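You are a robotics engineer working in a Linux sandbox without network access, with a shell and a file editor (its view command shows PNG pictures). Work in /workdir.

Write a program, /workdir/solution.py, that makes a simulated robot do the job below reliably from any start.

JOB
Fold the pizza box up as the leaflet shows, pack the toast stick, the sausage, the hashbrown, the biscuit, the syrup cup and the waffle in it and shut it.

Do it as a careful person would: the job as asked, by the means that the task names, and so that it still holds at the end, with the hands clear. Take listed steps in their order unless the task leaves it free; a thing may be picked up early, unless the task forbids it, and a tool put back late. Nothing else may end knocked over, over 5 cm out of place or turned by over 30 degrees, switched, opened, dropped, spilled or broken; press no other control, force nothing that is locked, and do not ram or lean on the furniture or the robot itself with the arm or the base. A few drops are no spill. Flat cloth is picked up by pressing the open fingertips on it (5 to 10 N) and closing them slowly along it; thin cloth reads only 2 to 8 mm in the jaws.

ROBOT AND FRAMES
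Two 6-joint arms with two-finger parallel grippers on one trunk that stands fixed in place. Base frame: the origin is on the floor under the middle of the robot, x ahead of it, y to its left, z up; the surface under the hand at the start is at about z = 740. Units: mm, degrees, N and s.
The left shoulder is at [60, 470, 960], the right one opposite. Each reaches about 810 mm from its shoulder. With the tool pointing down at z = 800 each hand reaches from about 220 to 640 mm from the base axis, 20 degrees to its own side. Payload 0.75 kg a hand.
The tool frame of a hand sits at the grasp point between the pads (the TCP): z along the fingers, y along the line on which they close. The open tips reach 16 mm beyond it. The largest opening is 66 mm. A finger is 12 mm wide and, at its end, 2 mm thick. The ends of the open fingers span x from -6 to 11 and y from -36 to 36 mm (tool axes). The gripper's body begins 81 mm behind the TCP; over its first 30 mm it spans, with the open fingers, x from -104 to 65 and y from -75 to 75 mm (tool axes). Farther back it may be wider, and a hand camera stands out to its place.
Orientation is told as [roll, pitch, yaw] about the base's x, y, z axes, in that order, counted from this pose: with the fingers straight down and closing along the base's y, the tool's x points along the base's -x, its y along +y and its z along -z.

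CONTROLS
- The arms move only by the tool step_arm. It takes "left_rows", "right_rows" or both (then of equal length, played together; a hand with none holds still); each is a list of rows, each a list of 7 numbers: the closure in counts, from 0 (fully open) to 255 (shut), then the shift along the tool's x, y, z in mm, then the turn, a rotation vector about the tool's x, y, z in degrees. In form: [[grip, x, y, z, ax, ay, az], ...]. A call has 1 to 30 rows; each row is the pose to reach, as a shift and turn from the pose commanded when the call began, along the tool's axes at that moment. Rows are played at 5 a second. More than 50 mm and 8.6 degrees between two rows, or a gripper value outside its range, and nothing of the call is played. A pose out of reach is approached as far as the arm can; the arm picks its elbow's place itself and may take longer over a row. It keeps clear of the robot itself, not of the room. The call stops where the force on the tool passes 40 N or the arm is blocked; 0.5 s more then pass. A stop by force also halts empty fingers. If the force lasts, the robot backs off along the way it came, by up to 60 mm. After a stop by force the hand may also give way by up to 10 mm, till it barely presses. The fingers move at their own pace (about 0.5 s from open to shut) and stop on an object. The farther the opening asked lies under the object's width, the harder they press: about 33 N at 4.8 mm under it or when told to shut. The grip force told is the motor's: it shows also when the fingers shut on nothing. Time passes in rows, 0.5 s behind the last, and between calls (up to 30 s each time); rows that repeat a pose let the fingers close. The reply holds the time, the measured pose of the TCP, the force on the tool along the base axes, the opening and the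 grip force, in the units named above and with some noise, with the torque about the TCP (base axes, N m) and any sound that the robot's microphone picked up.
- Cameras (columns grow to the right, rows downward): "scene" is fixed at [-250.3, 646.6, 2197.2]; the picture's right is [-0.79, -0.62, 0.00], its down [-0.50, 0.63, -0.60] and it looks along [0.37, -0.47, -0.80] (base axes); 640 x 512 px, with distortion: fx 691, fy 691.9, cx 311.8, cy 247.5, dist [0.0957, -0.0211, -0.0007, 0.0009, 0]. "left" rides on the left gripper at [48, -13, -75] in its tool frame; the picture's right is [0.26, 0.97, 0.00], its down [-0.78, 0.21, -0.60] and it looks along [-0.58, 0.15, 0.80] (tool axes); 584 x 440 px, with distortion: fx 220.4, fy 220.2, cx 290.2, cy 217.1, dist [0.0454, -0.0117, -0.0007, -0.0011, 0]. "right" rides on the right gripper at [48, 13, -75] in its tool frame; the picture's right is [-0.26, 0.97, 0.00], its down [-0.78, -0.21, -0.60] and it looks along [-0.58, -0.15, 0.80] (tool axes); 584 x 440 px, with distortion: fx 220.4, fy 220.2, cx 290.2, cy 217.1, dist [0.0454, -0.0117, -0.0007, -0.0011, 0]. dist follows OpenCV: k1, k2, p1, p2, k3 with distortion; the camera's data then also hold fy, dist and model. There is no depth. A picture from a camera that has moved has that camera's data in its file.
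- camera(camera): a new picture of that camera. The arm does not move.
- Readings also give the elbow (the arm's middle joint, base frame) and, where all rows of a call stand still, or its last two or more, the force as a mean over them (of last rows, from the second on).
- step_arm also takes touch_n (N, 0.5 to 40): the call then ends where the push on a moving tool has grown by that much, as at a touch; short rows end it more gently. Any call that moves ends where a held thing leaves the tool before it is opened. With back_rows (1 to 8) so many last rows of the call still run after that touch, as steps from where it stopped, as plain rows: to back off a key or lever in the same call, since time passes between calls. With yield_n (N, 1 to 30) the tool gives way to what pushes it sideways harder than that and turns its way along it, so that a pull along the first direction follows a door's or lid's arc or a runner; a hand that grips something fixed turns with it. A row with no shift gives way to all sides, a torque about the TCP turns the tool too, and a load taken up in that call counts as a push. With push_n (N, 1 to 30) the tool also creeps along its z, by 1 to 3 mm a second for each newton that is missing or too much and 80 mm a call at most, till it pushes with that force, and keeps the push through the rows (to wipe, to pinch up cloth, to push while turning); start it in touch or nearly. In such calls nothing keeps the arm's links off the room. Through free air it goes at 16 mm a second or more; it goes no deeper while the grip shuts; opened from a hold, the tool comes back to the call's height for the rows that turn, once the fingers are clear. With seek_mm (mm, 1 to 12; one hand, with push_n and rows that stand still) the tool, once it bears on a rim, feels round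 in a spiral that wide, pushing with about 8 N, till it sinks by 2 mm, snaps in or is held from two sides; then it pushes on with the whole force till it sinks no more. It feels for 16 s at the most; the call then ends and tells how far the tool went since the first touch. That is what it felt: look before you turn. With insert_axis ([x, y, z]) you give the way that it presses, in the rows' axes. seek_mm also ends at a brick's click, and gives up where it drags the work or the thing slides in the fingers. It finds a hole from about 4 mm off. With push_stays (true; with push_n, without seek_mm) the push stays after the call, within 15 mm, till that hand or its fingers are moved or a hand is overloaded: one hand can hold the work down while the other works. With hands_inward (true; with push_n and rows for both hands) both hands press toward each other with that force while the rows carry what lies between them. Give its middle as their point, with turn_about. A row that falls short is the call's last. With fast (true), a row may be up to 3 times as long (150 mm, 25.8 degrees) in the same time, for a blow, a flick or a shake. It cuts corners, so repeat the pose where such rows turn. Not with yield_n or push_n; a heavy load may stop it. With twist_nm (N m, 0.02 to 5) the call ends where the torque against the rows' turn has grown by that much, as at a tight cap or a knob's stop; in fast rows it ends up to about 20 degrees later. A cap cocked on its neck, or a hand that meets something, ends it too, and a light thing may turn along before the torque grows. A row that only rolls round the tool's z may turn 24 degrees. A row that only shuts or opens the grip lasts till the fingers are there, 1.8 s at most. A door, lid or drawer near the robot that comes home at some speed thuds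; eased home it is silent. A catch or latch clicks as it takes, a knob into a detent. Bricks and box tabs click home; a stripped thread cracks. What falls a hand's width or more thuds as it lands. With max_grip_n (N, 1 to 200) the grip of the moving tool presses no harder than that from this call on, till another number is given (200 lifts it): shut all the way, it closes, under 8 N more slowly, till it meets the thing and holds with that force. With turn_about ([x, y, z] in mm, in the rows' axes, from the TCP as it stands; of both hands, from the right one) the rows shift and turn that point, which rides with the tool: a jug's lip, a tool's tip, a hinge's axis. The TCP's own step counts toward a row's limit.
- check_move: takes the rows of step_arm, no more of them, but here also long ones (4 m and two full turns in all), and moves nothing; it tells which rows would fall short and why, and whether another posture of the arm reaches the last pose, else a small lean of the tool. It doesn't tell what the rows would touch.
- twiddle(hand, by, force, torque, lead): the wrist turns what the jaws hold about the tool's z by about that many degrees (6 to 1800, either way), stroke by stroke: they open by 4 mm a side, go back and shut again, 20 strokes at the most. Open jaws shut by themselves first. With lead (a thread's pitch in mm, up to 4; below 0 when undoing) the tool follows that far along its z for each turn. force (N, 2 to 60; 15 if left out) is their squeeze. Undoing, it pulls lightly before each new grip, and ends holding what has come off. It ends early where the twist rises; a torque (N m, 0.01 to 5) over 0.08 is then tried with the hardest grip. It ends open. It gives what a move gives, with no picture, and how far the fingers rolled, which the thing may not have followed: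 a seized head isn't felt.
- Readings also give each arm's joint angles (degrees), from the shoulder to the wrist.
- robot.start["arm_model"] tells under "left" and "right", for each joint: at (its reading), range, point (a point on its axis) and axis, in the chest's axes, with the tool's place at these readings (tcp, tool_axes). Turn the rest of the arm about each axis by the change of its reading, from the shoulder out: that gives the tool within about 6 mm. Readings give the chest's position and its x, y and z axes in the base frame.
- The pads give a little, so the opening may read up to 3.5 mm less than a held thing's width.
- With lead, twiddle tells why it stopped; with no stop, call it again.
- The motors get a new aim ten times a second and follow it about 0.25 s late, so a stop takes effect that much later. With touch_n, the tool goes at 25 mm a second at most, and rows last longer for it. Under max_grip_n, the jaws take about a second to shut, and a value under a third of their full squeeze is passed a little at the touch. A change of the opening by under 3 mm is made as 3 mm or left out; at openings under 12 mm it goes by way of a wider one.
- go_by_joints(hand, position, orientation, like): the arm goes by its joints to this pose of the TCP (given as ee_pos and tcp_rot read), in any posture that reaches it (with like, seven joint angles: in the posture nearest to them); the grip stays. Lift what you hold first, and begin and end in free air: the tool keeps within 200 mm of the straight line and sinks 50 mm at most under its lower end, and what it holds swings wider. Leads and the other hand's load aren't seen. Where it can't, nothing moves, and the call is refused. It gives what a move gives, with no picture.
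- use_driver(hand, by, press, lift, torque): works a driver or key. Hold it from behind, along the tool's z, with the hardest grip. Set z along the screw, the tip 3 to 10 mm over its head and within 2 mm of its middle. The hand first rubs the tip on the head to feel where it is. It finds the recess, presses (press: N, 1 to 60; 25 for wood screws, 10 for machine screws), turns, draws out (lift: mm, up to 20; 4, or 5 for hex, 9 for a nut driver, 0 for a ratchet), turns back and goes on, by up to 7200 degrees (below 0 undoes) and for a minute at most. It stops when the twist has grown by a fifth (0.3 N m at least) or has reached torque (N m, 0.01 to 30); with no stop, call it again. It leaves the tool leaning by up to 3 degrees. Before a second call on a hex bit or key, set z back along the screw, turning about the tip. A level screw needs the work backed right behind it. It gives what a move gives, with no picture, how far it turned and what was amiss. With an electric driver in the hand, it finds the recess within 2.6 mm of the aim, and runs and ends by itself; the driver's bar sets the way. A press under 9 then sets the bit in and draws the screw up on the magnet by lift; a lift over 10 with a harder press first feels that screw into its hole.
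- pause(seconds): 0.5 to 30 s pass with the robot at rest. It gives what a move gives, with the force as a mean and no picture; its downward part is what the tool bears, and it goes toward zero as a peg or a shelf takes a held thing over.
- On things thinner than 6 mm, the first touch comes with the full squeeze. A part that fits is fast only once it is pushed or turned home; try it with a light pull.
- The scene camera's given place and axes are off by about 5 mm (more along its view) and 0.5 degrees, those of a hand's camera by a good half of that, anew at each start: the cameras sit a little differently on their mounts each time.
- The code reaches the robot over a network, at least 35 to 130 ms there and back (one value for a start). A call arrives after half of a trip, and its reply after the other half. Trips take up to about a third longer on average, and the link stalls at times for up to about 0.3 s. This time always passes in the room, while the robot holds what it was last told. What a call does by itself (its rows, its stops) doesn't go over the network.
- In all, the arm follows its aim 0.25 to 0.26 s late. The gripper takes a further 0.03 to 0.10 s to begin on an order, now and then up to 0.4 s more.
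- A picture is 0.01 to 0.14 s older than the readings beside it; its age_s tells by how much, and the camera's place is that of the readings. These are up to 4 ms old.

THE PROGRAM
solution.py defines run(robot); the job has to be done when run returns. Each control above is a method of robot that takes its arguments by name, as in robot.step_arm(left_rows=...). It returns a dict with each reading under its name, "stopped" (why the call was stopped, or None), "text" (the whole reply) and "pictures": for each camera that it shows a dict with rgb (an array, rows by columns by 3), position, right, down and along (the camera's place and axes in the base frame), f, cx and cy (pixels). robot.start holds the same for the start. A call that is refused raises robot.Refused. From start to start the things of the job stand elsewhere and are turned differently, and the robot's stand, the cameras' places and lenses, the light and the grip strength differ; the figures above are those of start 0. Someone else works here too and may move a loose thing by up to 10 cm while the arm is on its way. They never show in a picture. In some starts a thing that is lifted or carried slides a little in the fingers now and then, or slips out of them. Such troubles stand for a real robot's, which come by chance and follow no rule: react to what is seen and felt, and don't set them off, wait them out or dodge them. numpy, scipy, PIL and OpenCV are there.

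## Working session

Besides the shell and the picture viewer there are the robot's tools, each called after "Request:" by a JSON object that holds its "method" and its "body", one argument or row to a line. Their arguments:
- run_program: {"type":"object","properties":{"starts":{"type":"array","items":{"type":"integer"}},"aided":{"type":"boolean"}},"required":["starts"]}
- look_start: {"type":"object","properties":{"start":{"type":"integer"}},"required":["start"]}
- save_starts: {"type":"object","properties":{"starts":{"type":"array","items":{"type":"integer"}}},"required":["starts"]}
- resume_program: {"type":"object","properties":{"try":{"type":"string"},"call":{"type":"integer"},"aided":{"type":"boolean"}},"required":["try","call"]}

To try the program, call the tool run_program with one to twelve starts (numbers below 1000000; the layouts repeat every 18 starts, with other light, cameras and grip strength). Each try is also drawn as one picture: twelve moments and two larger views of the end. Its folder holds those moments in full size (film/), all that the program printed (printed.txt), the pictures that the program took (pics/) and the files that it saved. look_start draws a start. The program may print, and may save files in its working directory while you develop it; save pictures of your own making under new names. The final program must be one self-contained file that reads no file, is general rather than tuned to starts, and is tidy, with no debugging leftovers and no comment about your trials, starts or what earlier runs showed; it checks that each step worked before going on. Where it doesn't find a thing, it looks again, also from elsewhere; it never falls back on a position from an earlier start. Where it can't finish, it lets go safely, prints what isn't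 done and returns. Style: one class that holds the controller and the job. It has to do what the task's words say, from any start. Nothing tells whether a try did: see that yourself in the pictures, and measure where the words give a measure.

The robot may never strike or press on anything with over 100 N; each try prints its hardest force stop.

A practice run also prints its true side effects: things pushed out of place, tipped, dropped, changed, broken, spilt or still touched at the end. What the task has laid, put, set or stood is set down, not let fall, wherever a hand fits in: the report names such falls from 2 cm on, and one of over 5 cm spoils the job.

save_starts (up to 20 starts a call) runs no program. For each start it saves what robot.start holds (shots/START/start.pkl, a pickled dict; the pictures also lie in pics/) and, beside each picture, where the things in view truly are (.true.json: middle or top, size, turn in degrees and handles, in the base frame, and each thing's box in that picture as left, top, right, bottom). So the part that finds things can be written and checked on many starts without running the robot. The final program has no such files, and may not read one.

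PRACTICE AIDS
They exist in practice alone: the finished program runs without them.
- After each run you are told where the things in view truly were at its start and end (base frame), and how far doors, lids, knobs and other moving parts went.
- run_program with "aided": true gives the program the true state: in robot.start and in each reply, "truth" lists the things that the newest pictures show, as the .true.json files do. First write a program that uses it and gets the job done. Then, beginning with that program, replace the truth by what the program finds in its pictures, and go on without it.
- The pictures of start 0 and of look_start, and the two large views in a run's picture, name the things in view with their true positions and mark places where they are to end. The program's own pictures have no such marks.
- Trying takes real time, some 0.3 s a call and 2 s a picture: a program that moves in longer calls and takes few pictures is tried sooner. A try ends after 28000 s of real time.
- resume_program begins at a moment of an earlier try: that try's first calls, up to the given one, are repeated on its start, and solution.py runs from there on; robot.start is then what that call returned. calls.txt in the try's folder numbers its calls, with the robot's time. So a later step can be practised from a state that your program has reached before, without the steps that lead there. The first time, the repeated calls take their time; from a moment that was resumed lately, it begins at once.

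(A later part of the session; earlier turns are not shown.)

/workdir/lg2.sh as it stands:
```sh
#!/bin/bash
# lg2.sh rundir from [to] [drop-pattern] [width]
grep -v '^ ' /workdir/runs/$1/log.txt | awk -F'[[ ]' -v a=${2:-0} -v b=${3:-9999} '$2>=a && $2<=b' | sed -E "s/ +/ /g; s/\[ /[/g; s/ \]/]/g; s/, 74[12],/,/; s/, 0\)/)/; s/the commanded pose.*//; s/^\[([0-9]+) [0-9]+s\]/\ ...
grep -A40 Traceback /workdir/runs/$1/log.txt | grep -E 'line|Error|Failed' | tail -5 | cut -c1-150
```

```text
Stopped because the left hand can't reach [315. -28. 780.]. Not done: folding the front wall, folding the wings and the flap, raising the back wall and the lid, packing the foods, shutting the lid.

start 238: the program ran to its end; ended at 2470 s after 1203 calls; force stops 2, the hardest at 40 N; side effects: go box lid is still touched; picture: runs/078_start238/film.png
truly, at the start (base frame, mm): pizza box middle [517.0, -284.0, 741.0], turned 162.0 degrees; toast stick middle [510.0, 279.0, 762.0], turned 172.0 degrees; pizza box inside top [516.0, -286.0, 743.0], turned 162.0 degrees; sausage middle [510.0, 219.0, 762.0], turned 167.0 degrees; hashbrown middle [531.0, 134.0, 760.0], turned -102.0 degrees; biscuit middle [442.0, 149.0, 764.0], turned 170.0 degrees; syrup cup middle [515.0, 40.0, 763.0], turned 170.0 degrees; waffle middle [428.0, 63.0, 760.0], turned 173.0 degrees; serving board middle [491.0, 166.0, 746.0], turned 170.0 degrees; pizza box right front ear middle [440.0, -125.0, 742.0], turned to -0.0 degrees (shut 90.0, open 0.0); pizza box right side middle [400.0, -246.0, 741.0], turned to -0.0 degrees (shut 90.0, open 0.0); pizza box right back ear middle [360.0, -367.0, 741.0], turned to 0.0 degrees (shut 90.0, open 0.0); pizza box front wall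 middle [557.0, -163.0, 741.0], turned to -0.0 degrees (shut 90.0, open 0.0); pizza box wall top middle [566.0, -134.0, 741.0], turned to 0.0 degrees (shut 90.0, open 0.0); pizza box inner wall middle [575.0, -106.0, 741.0], turned to 0.0 degrees (shut 90.0, open 0.0); pizza box back wall middle [476.0, -406.0, 742.0], turned to 0.0 degrees (shut 90.0, open 0.0)
truly, at the end (base frame, mm): pizza box middle [396.0, -101.0, 741.0], turned -179.0 degrees; biscuit middle [345.0, -44.0, 755.0], turned 126.0 degrees; waffle middle [449.0, -56.0, 751.0], turned 90.0 degrees; pizza box lid flap middle [396.0, -109.0, 951.0], turned to 75.9 degrees (shut 90.0, open 0.0); pizza box lid middle [397.0, -178.0, 873.0], turned to 55.6 degrees (shut 90.0, open 0.0); pizza box right lid wing middle [305.0, -159.0, 866.0], turned to 91.2 degrees (shut 90.0, open 0.0); pizza box wall top middle [394.0, -2.0, 795.0], turned to 79.2 degrees (shut 90.0, open 0.0); pizza box front wall middle [394.0, 1.0, 768.0], turned to 89.6 degrees (shut 90.0, open 0.0); pizza box inner wall middle [394.0, -6.0, 770.0], turned to 99.8 degrees (shut 90.0, open 0.0); serving board middle [491.0, 167.0, 746.0], turned 170.0 degrees; pizza box back wall middle [397.0, -214.0, 765.0], turned to 64.0 degrees (shut 90.0, open 0.0); pizza box left side middle [493.0, -100.0, 768.0], turned to 88.7 degrees (shut 90.0, open 0.0); pizza box right side middle [299.0, -102.0, 768.0], turned to 88.7 degrees (shut 90.0, open 0.0); box leaflet middle [818.0, -108.0, 873.0], turned -103.0 degrees
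truly, parts that move: pizza box right front ear turns from 90 (shut) to 0 (open) degrees: -0 at the start, -27 to 140.2 on the way, 89.6 at the end; pizza box right side turns from 90 (shut) to 0 (open) degrees: -0 at the start, -0 to 147.4 on the way, 88.7 at the end; pizza box right back ear turns from 90 (shut) to 0 (open) degrees: 0 at the start, -27.4 to 158.7 on the way, 89.8 at the end; pizza box front wall turns from 90 (shut) to 0 (open) degrees: -0 at the start, -0.2 to 91.3 on the way, 89.6 at the end; pizza box wall top turns from 90 (shut) to 0 (open) degrees: 0 at the start, -0.1 to 81.7 on the way, 79.2 at the end; pizza box inner wall turns from 90 (shut) to 0 (open) degrees: 0 at the start, 0 to 122.4 on the way, 99.8 at the end; pizza box back wall turns from 90 (shut) to 0 (open) degrees: 0 at the start, -0.5 to 90.6 on the way, 64 at the end; pizza box lid flap turns from 90 (shut) to 0 (open) degrees: 0 at the start, 0 to 133.5 on the way, 75.9 at the end
Stopped because the lid is caught. Not done: shutting the lid.

start 239: the program ran to its end; ended at 2078 s after 990 calls; force stops 0; side effects: none; picture: runs/078_start239/film.png
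truly, at the start (base frame, mm): pizza box middle [422.0, -227.0, 741.0], turned -172.0 degrees; toast stick middle [284.0, 95.0, 762.0], turned -84.0 degrees; pizza box inside top [422.0, -229.0, 743.0], turned -172.0 degrees; sausage middle [343.0, 110.0, 762.0], turned -89.0 degrees; hashbrown middle [420.0, 151.0, 760.0], turned 2.0 degrees; biscuit middle [427.0, 61.0, 764.0], turned -86.0 degrees; syrup cup middle [514.0, 158.0, 763.0], turned -86.0 degrees; waffle middle [513.0, 68.0, 760.0], turned -83.0 degrees; pizza box front wall middle [405.0, -100.0, 741.0], turned to -0.0 degrees (shut 90.0, open 0.0); pizza box wall top middle [401.0, -70.0, 741.0], turned to -0.0 degrees (shut 90.0, open 0.0); pizza box inner wall middle [397.0, -41.0, 741.0], turned to 0.0 degrees (shut 90.0, open 0.0); pizza box right front ear middle [283.0, -117.0, 741.0], turned to -0.0 degrees (shut 90.0, open 0.0); pizza box right side middle [299.0, -243.0, 741.0], turned to 0.0 degrees (shut 90.0, open 0.0); pizza box left front ear middle [527.0, -85.0, 741.0], turned to -0.0 degrees (shut 90.0, open 0.0); pizza box left side middle [544.0, -211.0, 741.0], turned to 0.0 degrees (shut 90.0, open 0.0); pizza box back wall middle [438.0, -354.0, 741.0], turned to -0.0 degrees (shut 90.0, open 0.0)
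truly, at the end (base frame, mm): pizza box middle [389.0, -117.0, 741.0], turned -177.0 degrees; toast stick middle [341.0, -160.0, 753.0], turned -87.0 degrees; pizza box inside top [389.0, -118.0, 743.0], turned -177.0 degrees; sausage middle [381.0, -160.0, 753.0], turned 93.0 degrees; hashbrown middle [436.0, -170.0, 751.0], turned -87.0 degrees; biscuit middle [333.0, -63.0, 755.0], turned -22.0 degrees; syrup cup middle [382.0, -92.0, 754.0], turned -97.0 degrees; waffle middle [521.0, 78.0, 760.0], turned -81.0 degrees; pizza box wall top middle [383.0, -18.0, 795.0], turned to 79.5 degrees (shut 90.0, open 0.0); serving board middle [401.0, 109.0, 746.0], turned -85.0 degrees; pizza box front wall middle [383.0, -15.0, 768.0], turned to 89.6 degrees (shut 90.0, open 0.0); pizza box inner wall middle [384.0, -22.0, 770.0], turned to 99.6 degrees (shut 90.0, open 0.0); pizza box left side middle [485.0, -111.0, 768.0], turned to 89.7 degrees (shut 90.0, open 0.0); box leaflet middle [765.0, -68.0, 873.0], turned -81.0 degrees; pizza box left back ear middle [462.0, -211.0, 768.0], turned to 90.3 degrees (shut 90.0, open 0.0); pizza box right side middle [292.0, -122.0, 768.0], turned to 89.0 degrees (shut 90.0, open 0.0)
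truly, parts that move: pizza box front wall turns from 90 (shut) to 0 (open) degrees: -0 at the start, -0.2 to 91.9 on the way, 89.6 at the end; pizza box wall top turns from 90 (shut) to 0 (open) degrees: -0 at the start, -0 to 81.6 on the way, 79.5 at the end; pizza box inner wall turns from 90 (shut) to 0 (open) degrees: 0 at the start, -0.2 to 122.3 on the way, 99.6 at the end; pizza box right front ear turns from 90 (shut) to 0 (open) degrees: -0 at the start, -27.8 to 137.3 on the way, 89.6 at the end; pizza box right side turns from 90 (shut) to 0 (open) degrees: 0 at the start, -0.2 to 147.9 on the way, 89 at the end; pizza box left front ear turns from 90 (shut) to 0 (open) degrees: -0 at the start, -7.6 to 142.9 on the way, 89.6 at the end; pizza box left side turns from 90 (shut) to 0 (open) degrees: 0 at the start, 0 to 139.7 on the way, 89.7 at the end; pizza box back wall turns from 90 (shut) to 0 (open) degrees: -0 at the start, -0.4 to 40 on the way, 39.8 at the end
Stopped because the waffle isn't between the fingers. Not done: packing the foods, shutting the lid.

start 240: the program ran to its end; ended at 968 s after 496 calls; force stops 3, the hardest at 45 N; side effects: go box front is still touched; go box inner is still touched; picture: runs/078_start240/film.png
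truly, at the start (base frame, mm): pizza box middle [407.0, -210.0, 741.0], turned -178.0 degrees; toast stick middle [352.0, 288.0, 762.0], turned -164.0 degrees; pizza box inside top [407.0, -212.0, 743.0], turned -178.0 degrees; sausage middle [377.0, 232.0, 762.0], turned -169.0 degrees; hashbrown middle [431.0, 164.0, 760.0], turned -78.0 degrees; biscuit middle [344.0, 141.0, 764.0], turned -166.0 degrees; syrup cup middle [454.0, 72.0, 763.0], turned -166.0 degrees; waffle middle [365.0, 57.0, 760.0], turned -163.0 degrees; serving board middle [381.0, 177.0, 746.0], turned -166.0 degrees; pizza box right front ear middle [279.0, -87.0, 741.0], turned to -0.0 degrees (shut 90.0, open 0.0); pizza box right side middle [284.0, -214.0, 741.0], turned to 0.0 degrees (shut 90.0, open 0.0); pizza box front wall middle [402.0, -82.0, 741.0], turned to -0.0 degrees (shut 90.0, open 0.0); pizza box wall top middle [401.0, -52.0, 741.0], turned to -0.0 degrees (shut 90.0, open 0.0); pizza box inner wall middle [400.0, -22.0, 741.0], turned to 0.0 degrees (shut 90.0, open 0.0); pizza box right back ear middle [289.0, -342.0, 741.0], turned to 0.0 degrees (shut 90.0, open 0.0); pizza box left front ear middle [525.0, -78.0, 741.0], turned to -0.0 degrees (shut 90.0, open 0.0)
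truly, at the end (base frame, mm): pizza box middle [305.0, -151.0, 742.0], turned 176.0 degrees; toast stick middle [352.0, 288.0, 762.0], turned -164.0 degrees; sausage middle [377.0, 232.0, 762.0], turned -169.0 degrees; hashbrown middle [431.0, 164.0, 760.0], turned -78.0 degrees; syrup cup middle [454.0, 72.0, 763.0], turned -166.0 degrees; waffle middle [365.0, 57.0, 760.0], turned -163.0 degrees; pizza box front wall middle [311.0, -50.0, 768.0], turned to 89.7 degrees (shut 90.0, open 0.0); pizza box inner wall middle [310.0, -60.0, 773.0], turned to 113.1 degrees (shut 90.0, open 0.0); pizza box wall top middle [311.0, -53.0, 796.0], turned to 57.0 degrees (shut 90.0, open 0.0); pizza box left side middle [402.0, -157.0, 768.0], turned to 87.9 degrees (shut 90.0, open 0.0); pizza box right side middle [207.0, -145.0, 768.0], turned to 87.8 degrees (shut 90.0, open 0.0); pizza box left back ear middle [367.0, -262.0, 769.0], turned to 73.4 degrees (shut 90.0, open 0.0); pizza box right back ear middle [229.0, -254.0, 769.0], turned to 72.9 degrees (shut 90.0, open 0.0); pizza box back wall middle [297.0, -279.0, 742.0], turned to 0.0 degrees (shut 90.0, open 0.0); serving board middle [381.0, 177.0, 746.0], turned -166.0 degrees; pizza box lid middle [289.0, -402.0, 742.0], turned to -0.1 degrees (shut 90.0, open 0.0)
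truly, parts that move: pizza box right front ear turns from 90 (shut) to 0 (open) degrees: -0 at the start, -7.7 to 146.1 on the way, 89.6 at the end; pizza box right side turns from 90 (shut) to 0 (open) degrees: 0 at the start, 0 to 138.4 on the way, 87.8 at the end; pizza box front wall turns from 90 (shut) to 0 (open) degrees: -0 at the start, -0.2 to 93 on the way, 89.7 at the end; pizza box wall top turns from 90 (shut) to 0 (open) degrees: -0 at the start, -0.1 to 65.5 on the way, 57 at the end; pizza box inner wall turns from 90 (shut) to 0 (open) degrees: 0 at the start, -0.1 to 122.7 on the way, 113.1 at the end; pizza box right back ear turns from 90 (shut) to 0 (open) degrees: 0 at the start, -7.6 to 143.2 on the way, 72.9 at the end; pizza box left front ear turns from 90 (shut) to 0 (open) degrees: -0 at the start, -12 to 141.4 on the way, 89.6 at the end; pizza box lid flap turns from 90 (shut) to 0 (open) degrees: 0 at the start, 0 to 0 on the way, 0 at the end
Stopped because the left hand can't reach [321. -78. 779.]. Not done: folding the front wall, folding the wings and the flap, raising the back wall and the lid, packing the foods, shutting the lid.

start 242: the program ran to its end; ended at 1046 s after 524 calls; force stops 0; side effects: none; picture: runs/078_start242/film.png
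truly, at the start (base frame, mm): pizza box middle [347.0, -325.0, 741.0], turned -166.0 degrees; toast stick middle [320.0, -27.0, 762.0], turned -24.0 degrees; pizza box inside top [347.0, -327.0, 743.0], turned -166.0 degrees; sausage middle [338.0, 32.0, 762.0], turned -29.0 degrees; hashbrown middle [342.0, 119.0, 760.0], turned 62.0 degrees; biscuit middle [423.0, 79.0, 764.0], turned -26.0 degrees; syrup cup middle [384.0, 204.0, 763.0], turned -26.0 degrees; waffle middle [461.0, 157.0, 760.0], turned -23.0 degrees; serving board middle [371.0, 77.0, 746.0], turned -26.0 degrees; pizza box left front ear middle [436.0, -172.0, 741.0], turned to -0.0 degrees (shut 90.0, open 0.0); pizza box front wall middle [316.0, -201.0, 741.0], turned to -0.0 degrees (shut 90.0, open 0.0); pizza box wall top middle [309.0, -172.0, 741.0], turned to -0.0 degrees (shut 90.0, open 0.0); pizza box inner wall middle [302.0, -143.0, 741.0], turned to 0.0 degrees (shut 90.0, open 0.0); pizza box left side middle [467.0, -295.0, 741.0], turned to 0.0 degrees (shut 90.0, open 0.0); pizza box right front ear middle [197.0, -231.0, 741.0], turned to -0.0 degrees (shut 90.0, open 0.0); pizza box right side middle [227.0, -355.0, 741.0], turned to 0.0 degrees (shut 90.0, open 0.0)
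truly, at the end (base frame, mm): pizza box middle [311.0, -263.0, 741.0], turned 171.0 degrees; toast stick middle [316.0, -22.0, 762.0], turned -26.0 degrees; pizza box inside top [310.0, -265.0, 743.0], turned 171.0 degrees; sausage middle [338.0, 32.0, 762.0], turned -29.0 degrees; hashbrown middle [342.0, 119.0, 760.0], turned 62.0 degrees; biscuit middle [422.0, 79.0, 764.0], turned -26.0 degrees; syrup cup middle [384.0, 204.0, 763.0], turned -26.0 degrees; waffle middle [461.0, 157.0, 760.0], turned -23.0 degrees; pizza box inner wall middle [336.0, -100.0, 779.0], turned to 67.6 degrees (shut 90.0, open 0.0); pizza box wall top middle [335.0, -108.0, 753.0], turned to 1.2 degrees (shut 90.0, open 0.0); pizza box left back ear middle [365.0, -380.0, 770.0], turned to 71.2 degrees (shut 90.0, open 0.0); pizza box right back ear middle [226.0, -357.0, 769.0], turned to 74.3 degrees (shut 90.0, open 0.0); pizza box front wall middle [330.0, -137.0, 747.0], turned to 11.1 degrees (shut 90.0, open 0.0); pizza box left front ear middle [395.0, -173.0, 771.0], turned to 83.1 degrees (shut 90.0, open 0.0); pizza box right front ear middle [259.0, -152.0, 769.0], turned to 83.6 degrees (shut 90.0, open 0.0); pizza box back wall middle [291.0, -390.0, 741.0], turned to 0.0 degrees (shut 90.0, open 0.0)
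truly, parts that move: pizza box left front ear turns from 90 (shut) to 0 (open) degrees: -0 at the start, -12.1 to 141.6 on the way, 83.1 at the end; pizza box front wall turns from 90 (shut) to 0 (open) degrees: -0 at the start, -0.2 to 31.2 on the way, 11.1 at the end; pizza box wall top turns from 90 (shut) to 0 (open) degrees: -0 at the start, -0 to 12.2 on the way, 1.2 at the end; pizza box inner wall turns from 90 (shut) to 0 (open) degrees: 0 at the start, 0 to 122.3 on the way, 67.6 at the end; pizza box left side turns from 90 (shut) to 0 (open) degrees: 0 at the start, 0 to 141.8 on the way, 84.7 at the end; pizza box right front ear turns from 90 (shut) to 0 (open) degrees: -0 at the start, -27.8 to 143.6 on the way, 83.6 at the end; pizza box right side turns from 90 (shut) to 0 (open) degrees: 0 at the start, 0 to 148 on the way, 88.2 at the end; pizza box lid flap turns from 90 (shut) to 0 (open) degrees: 0 at the start, 0 to 0 on the way, 0 at the end
Stopped because the front wall doesn't come up. Not done: folding the front wall, folding the wings and the flap, raising the back wall and the lid, packing the foods, shutting the lid.

start 243: the program ran to its end; ended at 1784 s after 835 calls; force stops 2, the hardest at 40 N; side effects: none; picture: runs/078_start243/film.png
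truly, at the start (base frame, mm): pizza box middle [427.0, -320.0, 741.0], turned 157.0 degrees; toast stick middle [315.0, 9.0, 762.0], turned -4.0 degrees; pizza box inside top [427.0, -322.0, 743.0], turned 157.0 degrees; sausage middle [311.0, 70.0, 762.0], turned -9.0 degrees; hashbrown middle [285.0, 153.0, 760.0], turned 82.0 degrees; biscuit middle [374.0, 144.0, 764.0], turned -6.0 degrees; syrup cup middle [295.0, 248.0, 763.0], turned -6.0 degrees; waffle middle [384.0, 230.0, 760.0], turned -3.0 degrees; pizza box right front ear middle [365.0, -154.0, 741.0], turned to -0.0 degrees (shut 90.0, open 0.0); pizza box right side middle [314.0, -271.0, 741.0], turned to 0.0 degrees (shut 90.0, open 0.0); pizza box front wall middle [478.0, -202.0, 741.0], turned to -0.0 degrees (shut 90.0, open 0.0); pizza box wall top middle [490.0, -175.0, 741.0], turned to -0.0 degrees (shut 90.0, open 0.0); pizza box inner wall middle [502.0, -148.0, 741.0], turned to 0.0 degrees (shut 90.0, open 0.0); serving board middle [327.0, 123.0, 746.0], turned -6.0 degrees; pizza box left front ear middle [591.0, -252.0, 741.0], turned to -0.0 degrees (shut 90.0, open 0.0); pizza box right back ear middle [264.0, -388.0, 741.0], turned to 0.0 degrees (shut 90.0, open 0.0)
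truly, at the end (base frame, mm): pizza box middle [385.0, -140.0, 741.0], turned -177.0 degrees; toast stick middle [317.0, 15.0, 762.0], turned -4.0 degrees; pizza box inside top [385.0, -142.0, 743.0], turned -177.0 degrees; sausage middle [314.0, 75.0, 762.0], turned -9.0 degrees; hashbrown middle [287.0, 158.0, 760.0], turned 82.0 degrees; biscuit middle [376.0, 149.0, 764.0], turned -6.0 degrees; syrup cup middle [296.0, 253.0, 763.0], turned -6.0 degrees; waffle middle [385.0, 236.0, 760.0], turned -3.0 degrees; pizza box wall top middle [379.0, -42.0, 795.0], turned to 78.2 degrees (shut 90.0, open 0.0); pizza box front wall middle [379.0, -38.0, 768.0], turned to 89.6 degrees (shut 90.0, open 0.0); pizza box inner wall middle [380.0, -45.0, 770.0], turned to 100.8 degrees (shut 90.0, open 0.0); serving board middle [329.0, 129.0, 746.0], turned -6.0 degrees; pizza box right side middle [289.0, -146.0, 768.0], turned to 89.7 degrees (shut 90.0, open 0.0); pizza box left side middle [482.0, -134.0, 768.0], turned to 89.2 degrees (shut 90.0, open 0.0); pizza box right back ear middle [323.0, -240.0, 768.0], turned to 94.7 degrees (shut 90.0, open 0.0); pizza box left back ear middle [458.0, -231.0, 768.0], turned to 96.3 degrees (shut 90.0, open 0.0)
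truly, parts that move: pizza box right front ear turns from 90 (shut) to 0 (open) degrees: -0 at the start, -26.3 to 142.5 on the way, 89.6 at the end; pizza box right side turns from 90 (shut) to 0 (open) degrees: 0 at the start, 0 to 147.1 on the way, 89.7 at the end; pizza box front wall turns from 90 (shut) to 0 (open) degrees: -0 at the start, -0.2 to 92.3 on the way, 89.6 at the end; pizza box wall top turns from 90 (shut) to 0 (open) degrees: -0 at the start, -0.3 to 80.2 on the way, 78.2 at the end; pizza box inner wall turns from 90 (shut) to 0 (open) degrees: 0 at the start, 0 to 123.1 on the way, 100.8 at the end; pizza box left front ear turns from 90 (shut) to 0 (open) degrees: -0 at the start, -17.2 to 136.8 on the way, 89.6 at the end; pizza box right back ear turns from 90 (shut) to 0 (open) degrees: 0 at the start, -26.6 to 158.2 on the way, 94.7 at the end; pizza box left lid wing turns from 90 (shut) to 0 (open) degrees: 0 at the start, 0 to 159.9 on the way, 95.4 at the end
Stopped because the toast stick isn't between the fingers. Not done: packing the foods, shutting the lid.

start 245: the program ran to its end; ended at 1697 s after 776 calls; force stops 4, the hardest at 40 N; side effects: none; picture: runs/078_start245/film.png
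truly, at the start (base frame, mm): pizza box middle [486.0, -276.0, 741.0], turned 166.0 degrees; toast stick middle [469.0, 256.0, 762.0], turned -176.0 degrees; pizza box inside top [486.0, -278.0, 743.0], turned 166.0 degrees; sausage middle [481.0, 196.0, 762.0], turned 179.0 degrees; hashbrown middle [518.0, 117.0, 760.0], turned -90.0 degrees; biscuit middle [428.0, 114.0, 764.0], turned -178.0 degrees; syrup cup middle [521.0, 22.0, 763.0], turned -178.0 degrees; waffle middle [431.0, 27.0, 760.0], turned -175.0 degrees; pizza box right front ear middle [397.0, -123.0, 741.0], turned to -0.0 degrees (shut 90.0, open 0.0); serving board middle [472.0, 141.0, 746.0], turned -178.0 degrees; pizza box right side middle [366.0, -247.0, 741.0], turned to 0.0 degrees (shut 90.0, open 0.0); pizza box front wall middle [517.0, -152.0, 741.0], turned to -0.0 degrees (shut 90.0, open 0.0); pizza box wall top middle [524.0, -123.0, 741.0], turned to -0.0 degrees (shut 90.0, open 0.0); pizza box inner wall middle [531.0, -95.0, 741.0], turned to 0.0 degrees (shut 90.0, open 0.0); pizza box right back ear middle [336.0, -370.0, 741.0], turned to 0.0 degrees (shut 90.0, open 0.0); pizza box back wall middle [455.0, -401.0, 741.0], turned to -0.0 degrees (shut 90.0, open 0.0)
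truly, at the end (base frame, mm): pizza box middle [393.0, -140.0, 741.0], turned -177.0 degrees; toast stick middle [378.0, -118.0, 753.0], turned 135.0 degrees; pizza box inside top [394.0, -142.0, 743.0], turned -177.0 degrees; sausage middle [481.0, 196.0, 762.0], turned 179.0 degrees; hashbrown middle [518.0, 117.0, 760.0], turned -90.0 degrees; biscuit middle [428.0, 114.0, 764.0], turned -178.0 degrees; syrup cup middle [521.0, 22.0, 763.0], turned -178.0 degrees; waffle middle [431.0, 27.0, 760.0], turned -175.0 degrees; pizza box wall top middle [388.0, -42.0, 795.0], turned to 82.3 degrees (shut 90.0, open 0.0); pizza box lid flap middle [404.0, -346.0, 966.0], turned to 68.6 degrees (shut 90.0, open 0.0); pizza box right front ear middle [321.0, -45.0, 769.0], turned to 89.6 degrees (shut 90.0, open 0.0); pizza box inner wall middle [389.0, -46.0, 769.0], turned to 96.9 degrees (shut 90.0, open 0.0); pizza box front wall middle [388.0, -39.0, 768.0], turned to 89.5 degrees (shut 90.0, open 0.0); pizza box right side middle [297.0, -145.0, 768.0], turned to 89.0 degrees (shut 90.0, open 0.0); pizza box right lid wing middle [310.0, -310.0, 873.0], turned to 91.2 degrees (shut 90.0, open 0.0); pizza box lid middle [403.0, -323.0, 862.0], turned to 30.0 degrees (shut 90.0, open 0.0)
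truly, parts that move: pizza box right front ear turns from 90 (shut) to 0 (open) degrees: -0 at the start, -23.3 to 146.2 on the way, 89.6 at the end; pizza box right side turns from 90 (shut) to 0 (open) degrees: 0 at the start, 0 to 144.6 on the way, 89 at the end; pizza box front wall turns from 90 (shut) to 0 (open) degrees: -0 at the start, -0.2 to 91 on the way, 89.5 at the end; pizza box wall top turns from 90 (shut) to 0 (open) degrees: -0 at the start, -0.1 to 84.7 on the way, 82.3 at the end; pizza box inner wall turns from 90 (shut) to 0 (open) degrees: 0 at the start, -0.1 to 134.9 on the way, 96.9 at the end; pizza box right back ear turns from 90 (shut) to 0 (open) degrees: 0 at the start, -23.3 to 160.4 on the way, 95.9 at the end; pizza box back wall turns from 90 (shut) to 0 (open) degrees: -0 at the start, -0.4 to 37.7 on the way, 36.5 at the end; pizza box lid flap turns from 90 (shut) to 0 (open) degrees: 0 at the start, 0 to 131.9 on the way, 68.6 at the end
Stopped because the arm stopped short: out of reach. Not done: packing the foods, shutting the lid.

start 247: the program ran to its end; ended at 2561 s after 1279 calls; force stops 0; side effects: go stick broken; picture: runs/078_start247/film.png
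truly, at the start (base frame, mm): pizza box middle [503.0, -320.0, 741.0], turned 155.0 degrees; toast stick middle [546.0, 15.0, 762.0], turned 19.0 degrees; pizza box inside top [503.0, -321.0, 743.0], turned 155.0 degrees; sausage middle [519.0, 69.0, 762.0], turned 14.0 degrees; hashbrown middle [461.0, 135.0, 760.0], turned 105.0 degrees; biscuit middle [547.0, 162.0, 764.0], turned 17.0 degrees; syrup cup middle [433.0, 226.0, 763.0], turned 17.0 degrees; waffle middle [521.0, 245.0, 760.0], turned 20.0 degrees; serving board middle [512.0, 125.0, 746.0], turned 17.0 degrees; pizza box right front ear middle [446.0, -152.0, 741.0], turned to -0.0 degrees (shut 90.0, open 0.0); pizza box right side middle [392.0, -268.0, 741.0], turned to 0.0 degrees (shut 90.0, open 0.0); pizza box right back ear middle [338.0, -383.0, 741.0], turned to 0.0 degrees (shut 90.0, open 0.0); pizza box front wall middle [558.0, -204.0, 741.0], turned to -0.0 degrees (shut 90.0, open 0.0); pizza box wall top middle [570.0, -177.0, 741.0], turned to -0.0 degrees (shut 90.0, open 0.0); pizza box inner wall middle [583.0, -150.0, 741.0], turned to 0.0 degrees (shut 90.0, open 0.0); pizza box back wall middle [449.0, -436.0, 741.0], turned to -0.0 degrees (shut 90.0, open 0.0)
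truly, at the end (base frame, mm): pizza box middle [330.0, -262.0, 741.0], turned -137.0 degrees; toast stick middle [351.0, -221.0, 751.0], turned -83.0 degrees; pizza box inside top [331.0, -264.0, 743.0], turned -137.0 degrees; sausage middle [359.0, -308.0, 753.0], turned -47.0 degrees; hashbrown middle [402.0, -275.0, 760.0], turned 138.0 degrees; biscuit middle [260.0, -260.0, 755.0], turned 120.0 degrees; syrup cup middle [307.0, -255.0, 754.0], turned 18.0 degrees; waffle middle [329.0, -206.0, 765.0], turned -130.0 degrees; pizza box wall top middle [262.0, -191.0, 795.0], turned to 78.8 degrees (shut 90.0, open 0.0); pizza box left side middle [400.0, -196.0, 768.0], turned to 88.6 degrees (shut 90.0, open 0.0); pizza box inner wall middle [265.0, -193.0, 770.0], turned to 100.2 degrees (shut 90.0, open 0.0); pizza box left lid wing middle [523.0, -336.0, 862.0], turned to 95.4 degrees (shut 90.0, open 0.0); pizza box front wall middle [260.0, -188.0, 768.0], turned to 89.6 degrees (shut 90.0, open 0.0); pizza box left back ear middle [448.0, -289.0, 769.0], turned to 86.4 degrees (shut 90.0, open 0.0); pizza box lid flap middle [496.0, -440.0, 947.0], turned to 63.7 degrees (shut 90.0, open 0.0); pizza box lid middle [468.0, -409.0, 847.0], turned to 28.3 degrees (shut 90.0, open 0.0)
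truly, parts that move: pizza box right front ear turns from 90 (shut) to 0 (open) degrees: -0 at the start, -76 to 140.8 on the way, 89.6 at the end; pizza box right side turns from 90 (shut) to 0 (open) degrees: 0 at the start, 0 to 161.4 on the way, 89.1 at the end; pizza box right back ear turns from 90 (shut) to 0 (open) degrees: 0 at the start, -76.3 to 157.5 on the way, 93.4 at the end; pizza box front wall turns from 90 (shut) to 0 (open) degrees: -0 at the start, -0.3 to 91.2 on the way, 89.6 at the end; pizza box wall top turns from 90 (shut) to 0 (open) degrees: -0 at the start, -1.3 to 80.3 on the way, 78.8 at the end; pizza box inner wall turns from 90 (shut) to 0 (open) degrees: 0 at the start, 0 to 124.3 on the way, 100.2 at the end; pizza box back wall turns from 90 (shut) to 0 (open) degrees: -0 at the start, -0.3 to 32.1 on the way, 28.3 at the end; pizza box lid flap turns from 90 (shut) to 0 (open) degrees: 0 at the start, 0 to 126.3 on the way, 63.7 at the end
Stopped because the arm stopped short: out of reach. Not done: packing the foods, shutting the lid.

start 248: the program ran to its end; ended at 2431 s after 1110 calls; force stops 1, the hardest at 44 N; side effects: go waffle broken; picture: runs/078_start248/film.png
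truly, at the start (base frame, mm): pizza box middle [505.0, -280.0, 741.0], turned 157.0 degrees; toast stick middle [430.0, 53.0, 762.0], turned -37.0 degrees; pizza box inside top [505.0, -282.0, 743.0], turned 157.0 degrees; sausage middle [460.0, 106.0, 762.0], turned -42.0 degrees; hashbrown middle [484.0, 190.0, 760.0], turned 49.0 degrees; biscuit middle [554.0, 133.0, 764.0], turned -39.0 degrees; syrup cup middle [544.0, 264.0, 763.0], turned -39.0 degrees; waffle middle [608.0, 201.0, 760.0], turned -36.0 degrees; pizza box right side middle [392.0, -232.0, 741.0], turned to 0.0 degrees (shut 90.0, open 0.0); pizza box right front ear middle [442.0, -115.0, 741.0], turned to -0.0 degrees (shut 90.0, open 0.0); pizza box right back ear middle [342.0, -350.0, 741.0], turned to 0.0 degrees (shut 90.0, open 0.0); pizza box front wall middle [555.0, -162.0, 741.0], turned to -0.0 degrees (shut 90.0, open 0.0); pizza box wall top middle [567.0, -135.0, 741.0], turned to -0.0 degrees (shut 90.0, open 0.0); pizza box inner wall middle [579.0, -108.0, 741.0], turned to 0.0 degrees (shut 90.0, open 0.0); pizza box back wall middle [455.0, -398.0, 741.0], turned to -0.0 degrees (shut 90.0, open 0.0); serving board middle [503.0, 142.0, 746.0], turned -39.0 degrees
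truly, at the end (base frame, mm): pizza box middle [383.0, -222.0, 741.0], turned -169.0 degrees; toast stick middle [338.0, -274.0, 753.0], turned -79.0 degrees; pizza box inside top [383.0, -224.0, 743.0], turned -169.0 degrees; sausage middle [379.0, -275.0, 753.0], turned -79.0 degrees; hashbrown middle [433.0, -267.0, 751.0], turned 101.0 degrees; biscuit middle [316.0, -180.0, 755.0], turned -28.0 degrees; syrup cup middle [371.0, -201.0, 754.0], turned -73.0 degrees; waffle middle [376.0, -44.0, 748.0], turned -44.0 degrees; pizza box wall top middle [364.0, -125.0, 795.0], turned to 78.2 degrees (shut 90.0, open 0.0); pizza box front wall middle [363.0, -122.0, 768.0], turned to 89.6 degrees (shut 90.0, open 0.0); pizza box inner wall middle [365.0, -129.0, 770.0], turned to 100.9 degrees (shut 90.0, open 0.0); pizza box left side middle [478.0, -203.0, 768.0], turned to 88.7 degrees (shut 90.0, open 0.0); pizza box right side middle [288.0, -240.0, 768.0], turned to 89.3 degrees (shut 90.0, open 0.0); serving board middle [503.0, 142.0, 746.0], turned -39.0 degrees; pizza box left back ear middle [468.0, -305.0, 769.0], turned to 91.0 degrees (shut 90.0, open 0.0); pizza box right back ear middle [335.0, -329.0, 768.0], turned to 94.9 degrees (shut 90.0, open 0.0)
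truly, parts that move: pizza box right side turns from 90 (shut) to 0 (open) degrees: 0 at the start, 0 to 143.5 on the way, 89.3 at the end; pizza box right front ear turns from 90 (shut) to 0 (open) degrees: -0 at the start, -16.3 to 146 on the way, 89.6 at the end; pizza box right back ear turns from 90 (shut) to 0 (open) degrees: 0 at the start, -16.6 to 162 on the way, 94.9 at the end; pizza box front wall turns from 90 (shut) to 0 (open) degrees: -0 at the start, -0.2 to 91 on the way, 89.6 at the end; pizza box wall top turns from 90 (shut) to 0 (open) degrees: -0 at the start, -0.1 to 80.5 on the way, 78.2 at the end; pizza box inner wall turns from 90 (shut) to 0 (open) degrees: 0 at the start, -0.1 to 125.6 on the way, 100.9 at the end; pizza box back wall turns from 90 (shut) to 0 (open) degrees: -0 at the start, -0.5 to 38 on the way, 35.6 at the end; pizza box lid flap turns from 90 (shut) to 0 (open) degrees: 0 at the start, 0 to 117.1 on the way, 59.4 at the end
Stopped because the waffle isn't between the fingers. Not done: packing the foods, shutting the lid.

start 249: the program ran to its end; ended at 880 s after 441 calls; force stops 5, the hardest at 44 N; side effects: none; picture: runs/078_start249/film.png
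truly, at the start (base frame, mm): pizza box middle [427.0, -373.0, 741.0], turned 152.0 degrees; toast stick middle [511.0, -33.0, 762.0], turned 67.0 degrees; pizza box inside top [426.0, -375.0, 743.0], turned 152.0 degrees; sausage middle [452.0, -17.0, 762.0], turned 62.0 degrees; hashbrown middle [365.0, -16.0, 760.0], turned 153.0 degrees; biscuit middle [402.0, 66.0, 764.0], turned 65.0 degrees; syrup cup middle [278.0, 24.0, 763.0], turned 65.0 degrees; waffle middle [323.0, 102.0, 760.0], turned 68.0 degrees; serving board middle [406.0, 15.0, 746.0], turned 65.0 degrees; pizza box front wall middle [487.0, -260.0, 741.0], turned to -0.0 degrees (shut 90.0, open 0.0); pizza box right side middle [318.0, -316.0, 741.0], turned to 0.0 degrees (shut 90.0, open 0.0); pizza box wall top middle [501.0, -234.0, 741.0], turned to -0.0 degrees (shut 90.0, open 0.0); pizza box left side middle [536.0, -431.0, 741.0], turned to 0.0 degrees (shut 90.0, open 0.0); pizza box right front ear middle [378.0, -203.0, 741.0], turned to -0.0 degrees (shut 90.0, open 0.0); pizza box inner wall middle [515.0, -208.0, 741.0], turned to 0.0 degrees (shut 90.0, open 0.0); pizza box left front ear middle [596.0, -319.0, 741.0], turned to -0.0 degrees (shut 90.0, open 0.0)
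truly, at the end (base frame, mm): pizza box middle [311.0, -269.0, 741.0], turned 179.0 degrees; toast stick middle [511.0, -33.0, 762.0], turned 67.0 degrees; pizza box inside top [311.0, -271.0, 743.0], turned 179.0 degrees; sausage middle [452.0, -17.0, 762.0], turned 62.0 degrees; hashbrown middle [365.0, -16.0, 760.0], turned 153.0 degrees; biscuit middle [402.0, 66.0, 764.0], turned 65.0 degrees; syrup cup middle [278.0, 24.0, 763.0], turned 65.0 degrees; waffle middle [323.0, 102.0, 760.0], turned 68.0 degrees; pizza box inner wall middle [312.0, -139.0, 806.0], turned to 67.2 degrees (shut 90.0, open 0.0); pizza box wall top middle [312.0, -127.0, 781.0], turned to 10.9 degrees (shut 90.0, open 0.0); pizza box left front ear middle [381.0, -169.0, 770.0], turned to 85.0 degrees (shut 90.0, open 0.0); pizza box front wall middle [312.0, -148.0, 760.0], turned to 43.3 degrees (shut 90.0, open 0.0); pizza box left side middle [409.0, -270.0, 768.0], turned to 85.2 degrees (shut 90.0, open 0.0); pizza box right front ear middle [242.0, -169.0, 770.0], turned to 86.9 degrees (shut 90.0, open 0.0); pizza box right side middle [212.0, -268.0, 768.0], turned to 85.2 degrees (shut 90.0, open 0.0); pizza box left back ear middle [380.0, -376.0, 770.0], turned to 75.2 degrees (shut 90.0, open 0.0)
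truly, parts that move: pizza box front wall turns from 90 (shut) to 0 (open) degrees: -0 at the start, -0.6 to 93.7 on the way, 43.3 at the end; pizza box right side turns from 90 (shut) to 0 (open) degrees: 0 at the start, 0 to 142.8 on the way, 85.2 at the end; pizza box wall top turns from 90 (shut) to 0 (open) degrees: -0 at the start, -0 to 26.9 on the way, 10.9 at the end; pizza box left side turns from 90 (shut) to 0 (open) degrees: 0 at the start, 0 to 145.1 on the way, 85.2 at the end; pizza box right front ear turns from 90 (shut) to 0 (open) degrees: -0 at the start, -14.2 to 145.9 on the way, 86.9 at the end; pizza box inner wall turns from 90 (shut) to 0 (open) degrees: 0 at the start, 0 to 131.9 on the way, 67.2 at the end; pizza box left front ear turns from 90 (shut) to 0 (open) degrees: -0 at the start, -20.6 to 142.7 on the way, 85 at the end; pizza box left lid wing turns from 90 (shut) to 0 (open) degrees: 0 at the start, 0 to 0.1 on the way, 0.1 at the end
Stopped because the arm stopped short: stopped in row 9 (left hand): the force on the tool passed its limit at 40 N (the readings are from after the stop); the commanded pose is now the measured one. Not done: folding the front wall, folding the wings and the flap, raising the back wall and the lid, packing the foods, shutting the lid.
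```

```bash
cd /workdir; for s in 234 235 236 238 239 240 242 243 245 247 248 249; do echo "== $s"; grep -E 'RETRY|MARK (stage[3-9]|ready)|click' runs/078_start$s/log.txt | sed -e 's/the arm stopped short: //; s/(the readings.*//; s/the force on the tool passed its limit/F/; s/call [0-9]*//; s/NOTE.*click.*/click/' | cut -c1-100 | awk '{k=$3 $4 $5 $6 $7 $8; if(k==p){printf " %s", $1} else {printf "\n%s", $0}; p=k}' | tail -n +2 | tr '\n' '|' | cut -c1-1100; echo; done
```

```text
== 234
[176 332s] MARK stage3 |[220 460s] MARK stage4 |[342 695s] MARK ready |[386 768s] RETRY close_front the front wall doesn't come up|[395 793s] MARK ready |[461 913s] click|[470 936s] MARK stage5 |[704 1559s] RETRY fold_easiest the far wing panel doesn't stand [874 [1050 [1227 [1405 [1577

== 235
[230 461s] MARK stage3 |[277 602s] MARK stage4 |[401 842s] MARK ready |[474 961s] click|[483 986s] MARK stage5 |[677 1385s] MARK stage6 |[693 1425s] RETRY fold_back stopped in row 8 (right hand): F at 46 N 

== 236
[165 312s] MARK stage3 |[174 331s] RETRY fold_easiest stopped in row 9 (right hand): F at 40 N |[225 476s] MARK stage4 |[375 759s] MARK ready |[428 847s] RETRY close_front stopped in row 4 (right hand): F at 48 N |[435 858s] RETRY close_front stopped in row 6 (left hand): the arm was blocked; the commanded pose i|[449 900s] MARK ready |[481 961s] RETRY close_front stopped in row 6 (right hand): F at 40 N 

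== 238
[140 244s] RETRY fold_easiest stopped in row 5 (right hand): F at 40 N |[210 384s] MARK stage3 |[261 533s] MARK stage4 |[385 768s] MARK ready |[443 862s] RETRY close_front stopped in row 4 (right hand): F at 40 N |[458 905s] MARK ready |[510 993s] click|[520 1022s] MARK stage5 |[783 1562s] MARK stage6 |[844 1748s] MARK stage7 |[873 1798s] RETRY pack_next the toast stick isn't where it was|[1100 2262s] MARK stage8 |[1129 2318s] RETRY shut the lid is caught [1162 [1195

== 239
[261 496s] MARK stage3 |[313 641s] MARK stage4 |[440 885s] MARK ready |[511 1004s] click|[520 1030s] MARK stage5 |[717 1426s] MARK stage6 |[780 1618s] MARK stage7 |[934 1958s] RETRY pack_next the waffle isn't between the fingers [951 [967 [986

== 240
[164 307s] MARK stage3 |[174 326s] RETRY fold_easiest stopped in row 10 (right hand): F at 40 N |[219 459s] MARK stage4 |[239 502s] RETRY fold_easiest stopped in row 2 (right hand): F at 40 N |[371 751s] MARK ready |[430 843s] RETRY close_front stopped in row 6 (right hand): F at 45 N |[445 886s] MARK ready |[490 964s] RETRY close_front out of reach

== 242
[158 298s] MARK stage3 |[209 442s] MARK stage4 |[325 663s] RETRY close_front the left hand's camera doesn't see the box|[332 684s] MARK ready |[366 744s] RETRY close_front the front wall doesn't come up|[375 770s] MARK ready |[417 842s] RETRY close_front the front wall doesn't come up|[426 868s] MARK ready |[464 933s] RETRY close_front the front wall doesn't come up|[473 959s] MARK ready |[516 1030s] RETRY close_front the front wall doesn't come up

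== 243
[153 286s] MARK stage3 |[163 306s] RETRY fold_easiest stopped in row 12 (right hand): F at 40 N |[221 459s] MARK stage4 |[353 713s] MARK ready |[412 807s] RETRY close_front stopped in row 4 (right hand): F at 40 N |[420 832s] MARK ready |[481 964s] click|[492 989s] MARK stage5 |[703 1418s] MARK stage6 |[760 1599s] MARK stage7 |[774 1636s] RETRY pack_next the toast stick isn't between the fingers [790 [810 [830

== 245
[144 281s] MARK stage3 |[160 316s] RETRY fold_easiest stopped in row 7 (right hand): F at 40 N |[206 457s] MARK stage4 |[317 680s] MARK ready |[400 825s] click|[408 850s] MARK stage5 |[511 1051s] RETRY fold_easiest stopped in row 5 (right hand): F at 40 N |[636 1324s] MARK stage6 |[696 1512s] MARK stage7 |[727 1589s] RETRY pack_next stopped in row 30 (right hand): F at 40 N |[744 1634s] RETRY pack_next out of reach|[751 1644s] RETRY pack_next stopped in row 3 (left hand): F at 40 N |[765 1683s] RETRY pack_next out of reach

== 247
[193 372s] MARK stage3 |[249 534s] MARK stage4 |[415 831s] MARK ready |[484 943s] click|[493 968s] MARK stage5 |[868 1642s] MARK stage6 |[931 1833s] MARK stage7 |[1222 2434s] RETRY pack_next out of reach [1237 [1252 [1267

== 248
[147 288s] MARK stage3 |[204 443s] MARK stage4 |[331 691s] MARK ready |[425 889s] RETRY close_front the front wall's tabs aren't in their slots|[439 930s] MARK ready |[483 1008s] click|[493 1037s] MARK stage5 |[677 1408s] MARK stage6 |[739 1597s] MARK stage7 |[774 1674s] RETRY pack_next stopped in row 3 (left hand): F at 44 N |[997 2161s] RETRY pack_next the waffle isn't between the fingers [1010 [1023 [1057 [1072 [1087 [1106

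== 249
[152 291s] MARK stage3 |[162 312s] RETRY fold_easiest stopped in row 13 (right hand): F at 40 N |[189 382s] RETRY fold_easiest stopped in row 2 (right hand): F at 40 N |[211 432s] RETRY fold_easiest stopped in row 10 (right hand): F at 40 N |[237 503s] MARK stage4 |[373 768s] MARK ready |[431 865s] RETRY close_front stopped in row 5 (right hand): F at 44 N 
```

```bash
cd /workdir; cat lg3.sh; ./lg3.sh 078_start236 408 428 | tail -14; echo; ./lg3.sh 078_start243 400 412 | tail -8; echo;  ./lg3.sh 078_start240 415 430 | tail -9; echo; ./lg3.sh 078_start249 418 431 | tail -8; echo; ./lg3.sh 078_start238 430 443 | tail -8
```

```text
#!/bin/bash
# lg3.sh run from to [grep]
./lg2.sh $1 $2 $3 'NBE|FBE|FW|NW|flap|back|lid|NFE|FFE|near|far' 400 | grep -vE 'feel|lift|NOTE.*held' | grep -E "${4:-.}" | sed -E 's/ err//; s/ gf / g/; s/ w / w/; s/front=/f/; s/top=/t/; s/inner=/i/; s/\.0\b//g; s/\. / /g; s/\.\]/]/g' | cut -c1-135
411 go [103 43 54 66] [105.2 46.8] [6.5 2.3 3.4] w66 g0.1 F [-1.3 8.9 1.6] (316,-258,-6) f95 t1 i67
412 go [101 43 54 66] [104.9 43.2] [6.6 3.7 -0.4] w66 g0.1 F [-2.3 9.9 1.2] (316,-258,-6) f96 t1 i67
413 go [105 41 52 66] [106.6 43.2] [6.6 1.7 2.2] w66 g0.1 F [3.2 3 0.3] (316,-258,-6) f94 t1 i67
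414 go [105 41 52 54] [109.6 32.4] [-2.2 4.2 -8.7] w54.6 g1.1 F [-0.4 4.1 0.1] (316,-258,-6) f90 t1 i68
415 go [105 41 52 45] [107.7 35.1] [-1.4 2.5 -6] w45.4 g1.9 F [0.1 5.8 -2] (316,-258,-6) f92 t2 i70
416 go [105 41 52 37] [106.8 37.5] [0.4 1.7 -3.4] w37.4 g1.7 F [1.8 3.6 1] (317,-258,-6) f94 t2 i72
417 go [105 41 52 30] [107.1 38] [0.6 1.6 -2.4] w31.6 g5.1 F [1.8 3.7 2.1] (317,-258,-6) f94 t3 i80
418 go [105 41 52 24] [106.2 42.4] [2.3 0.8 2.1] w25.7 g6.6 F [1.2 5.9 1.9] (317,-258,-6) f94 t3 i81
419 go [105 41 52 20] [106.4 44.7] [2.9 0.8 4.6] w22.3 g8.1 F [-0.1 5.3 5.3] (317,-258,-6) f94 t3 i82
420 MARK clamped call 420
425 push (58,58) 0 [1.8 1.6 5.7] w45.6 g1.4 F [-1.7 -4.3 7.8] (316,-259,-6) f91 t3 i89
425 press 10 [108.3 45] [2.9 1.6 4.4] w20.9 g4.3 F [-1.5 5.1 8.7] (316,-259,-6) f91 t3 i89
426 NOTE ['stopped in row 4 (right hand): the force on the tool passed its limit at 48 N (the readings are from after the stop); 
428 RETRY close_front the arm stopped short: stopped in row 4 (right hand): the force on the tool passed its limit at 48 N (the reading

407 push (60,40) 1 [1.3 3.7 2.5] w43.5 g0.3 F [-0.6 0.6 2] (311,-222,-6) f90 t10 i112
407 press 10 [102.4 34.7] [-3.4 1.2 -6.4] w19.8 g1 F [0.9 -0.1 3.5] (311,-222,-6) f90 t10 i112
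408 push (68,30) 3 [3.3 0.8 5.5] w43.5 g0.4 F [-3.2 -6.3 8.2] (313,-220,-6) f90 t18 i114
408 press 10 [103.9 32.8] [-3.2 2.6 -8.5] w19.8 g1.7 F [-1.2 5.9 3.8] (313,-220,-6) f90 t18 i114
409 push (77,23) 5 [6 -2.5 6.2] w43.5 g0.3 F [-3.1 -14.1 13.3] (316,-217,-6) f90 t29 i116
409 press 10 [106.6 31.8] [-0.1 5.1 -9.2] w20.4 g3.8 F [-1.7 12.3 3.6] (316,-217,-6) f90 t29 i116
410 NOTE ['stopped in row 4 (right hand): the force on the tool passed its limit at 40 N (the readings are from after the stop); 
412 RETRY close_front the arm stopped short: stopped in row 4 (right hand): the force on the tool passed its limit at 40 N (the reading

420 go [94 41 52 37] [95.5 40.2] [2.5 1.5 -0.9] w37 g1.4 F [-1.8 5.2 2.1] (317,-231,-4) f91 t3 i70
421 go [94 41 52 30] [95 40.9] [2.5 0.6 0.4] w31.4 g2.1 F [-0.4 2.8 4.4] (317,-231,-4) f92 t3 i76
422 go [94 41 52 24] [93.9 42.8] [3.2 -0.4 2.4] w25.5 g3.5 F [1.4 3.4 5.9] (317,-231,-4) f93 t4 i82
423 go [94 41 52 20] [93.9 43.5] [3.6 -1 4] w23.5 g11.3 F [0.6 3.8 11.1] (317,-231,-4) f93 t4 i86
424 MARK clamped call 424
427 push (58,58) 0 [-0.5 -0.2 1] w43.1 g0.5 F [-0.9 -2 1.4] (317,-232,-4) f92 t4 i90
427 press 10 [94.1 43.7] [3.5 -0.6 3.7] w22.6 g8 F [-1.2 4.5 11.3] (317,-232,-4) f92 t4 i90
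428 NOTE ['stopped in row 6 (right hand): the force on the tool passed its limit at 45 N (the readings are from after the stop); 
430 RETRY close_front the arm stopped short: stopped in row 6 (right hand): the force on the tool passed its limit at 45 N (the reading

426 push (58,58) 0 [1.1 -0.2 -0.4] w43.7 g0 F [-0.6 0.2 -0.1] (307,-275,1) f90 t8 i103
426 press 10 [107.2 41.9] [2.4 0.6 1.3] w21.1 g5.4 F [-0.1 2.1 9.8] (307,-275,1) f90 t8 i103
427 push (60,40) 1 [0.6 0.7 3.2] w44 g0.7 F [-2.2 -3.3 6.9] (307,-275,1) f90 t13 i107
427 press 10 [107.6 40.9] [2.4 1.1 0.1] w20.5 g3.6 F [0.2 3.3 7] (307,-275,1) f90 t13 i107
428 push (68,30) 3 [1.7 -2.2 4.9] w44.3 g2 F [-5 -9.8 14.2] (308,-274,1) f89 t21 i111
428 press 10 [108.4 39.4] [3 1.9 -1.4] w20.5 g3.1 F [0.5 4 6.3] (308,-274,1) f89 t21 i111
429 NOTE ['stopped in row 5 (right hand): the force on the tool passed its limit at 44 N (the readings are from after the stop); 
431 RETRY close_front the arm stopped short: stopped in row 5 (right hand): the force on the tool passed its limit at 44 N (the reading

438 push (60,40) 1 [0.9 1.7 3.4] w44.9 g0 F [-2.4 -2.4 3.9] (338,-247,-1) f90 t10 i109
438 press 10 [103.3 40] [1.9 0.7 -0.6] w21 g2.9 F [2.5 -1.3 5.3] (338,-247,-1) f90 t10 i109
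439 push (68,30) 3 [2.5 -1.6 6.1] w45.1 g0.6 F [-2.6 -7.7 8.8] (339,-245,-1) f90 t18 i112
439 press 10 [105.2 37.5] [2.3 2.6 -3.1] w21 g3.1 F [1.9 1.4 5.7] (339,-245,-1) f90 t18 i112
440 push (77,23) 5 [3.8 -6.8 6.4] w45.4 g1.3 F [-4.8 -14.6 13] (340,-244,-1) f89 t28 i114
440 press 10 [106.4 37.3] [4 3.7 -3.3] w21 g3.5 F [-0.9 10.2 9.8] (340,-244,-1) f89 t28 i114
441 NOTE ['stopped in row 4 (right hand): the force on the tool passed its limit at 40 N (the readings are from after the stop); 
443 RETRY close_front the arm stopped short: stopped in row 4 (right hand): the force on the tool passed its limit at 40 N (the reading
```

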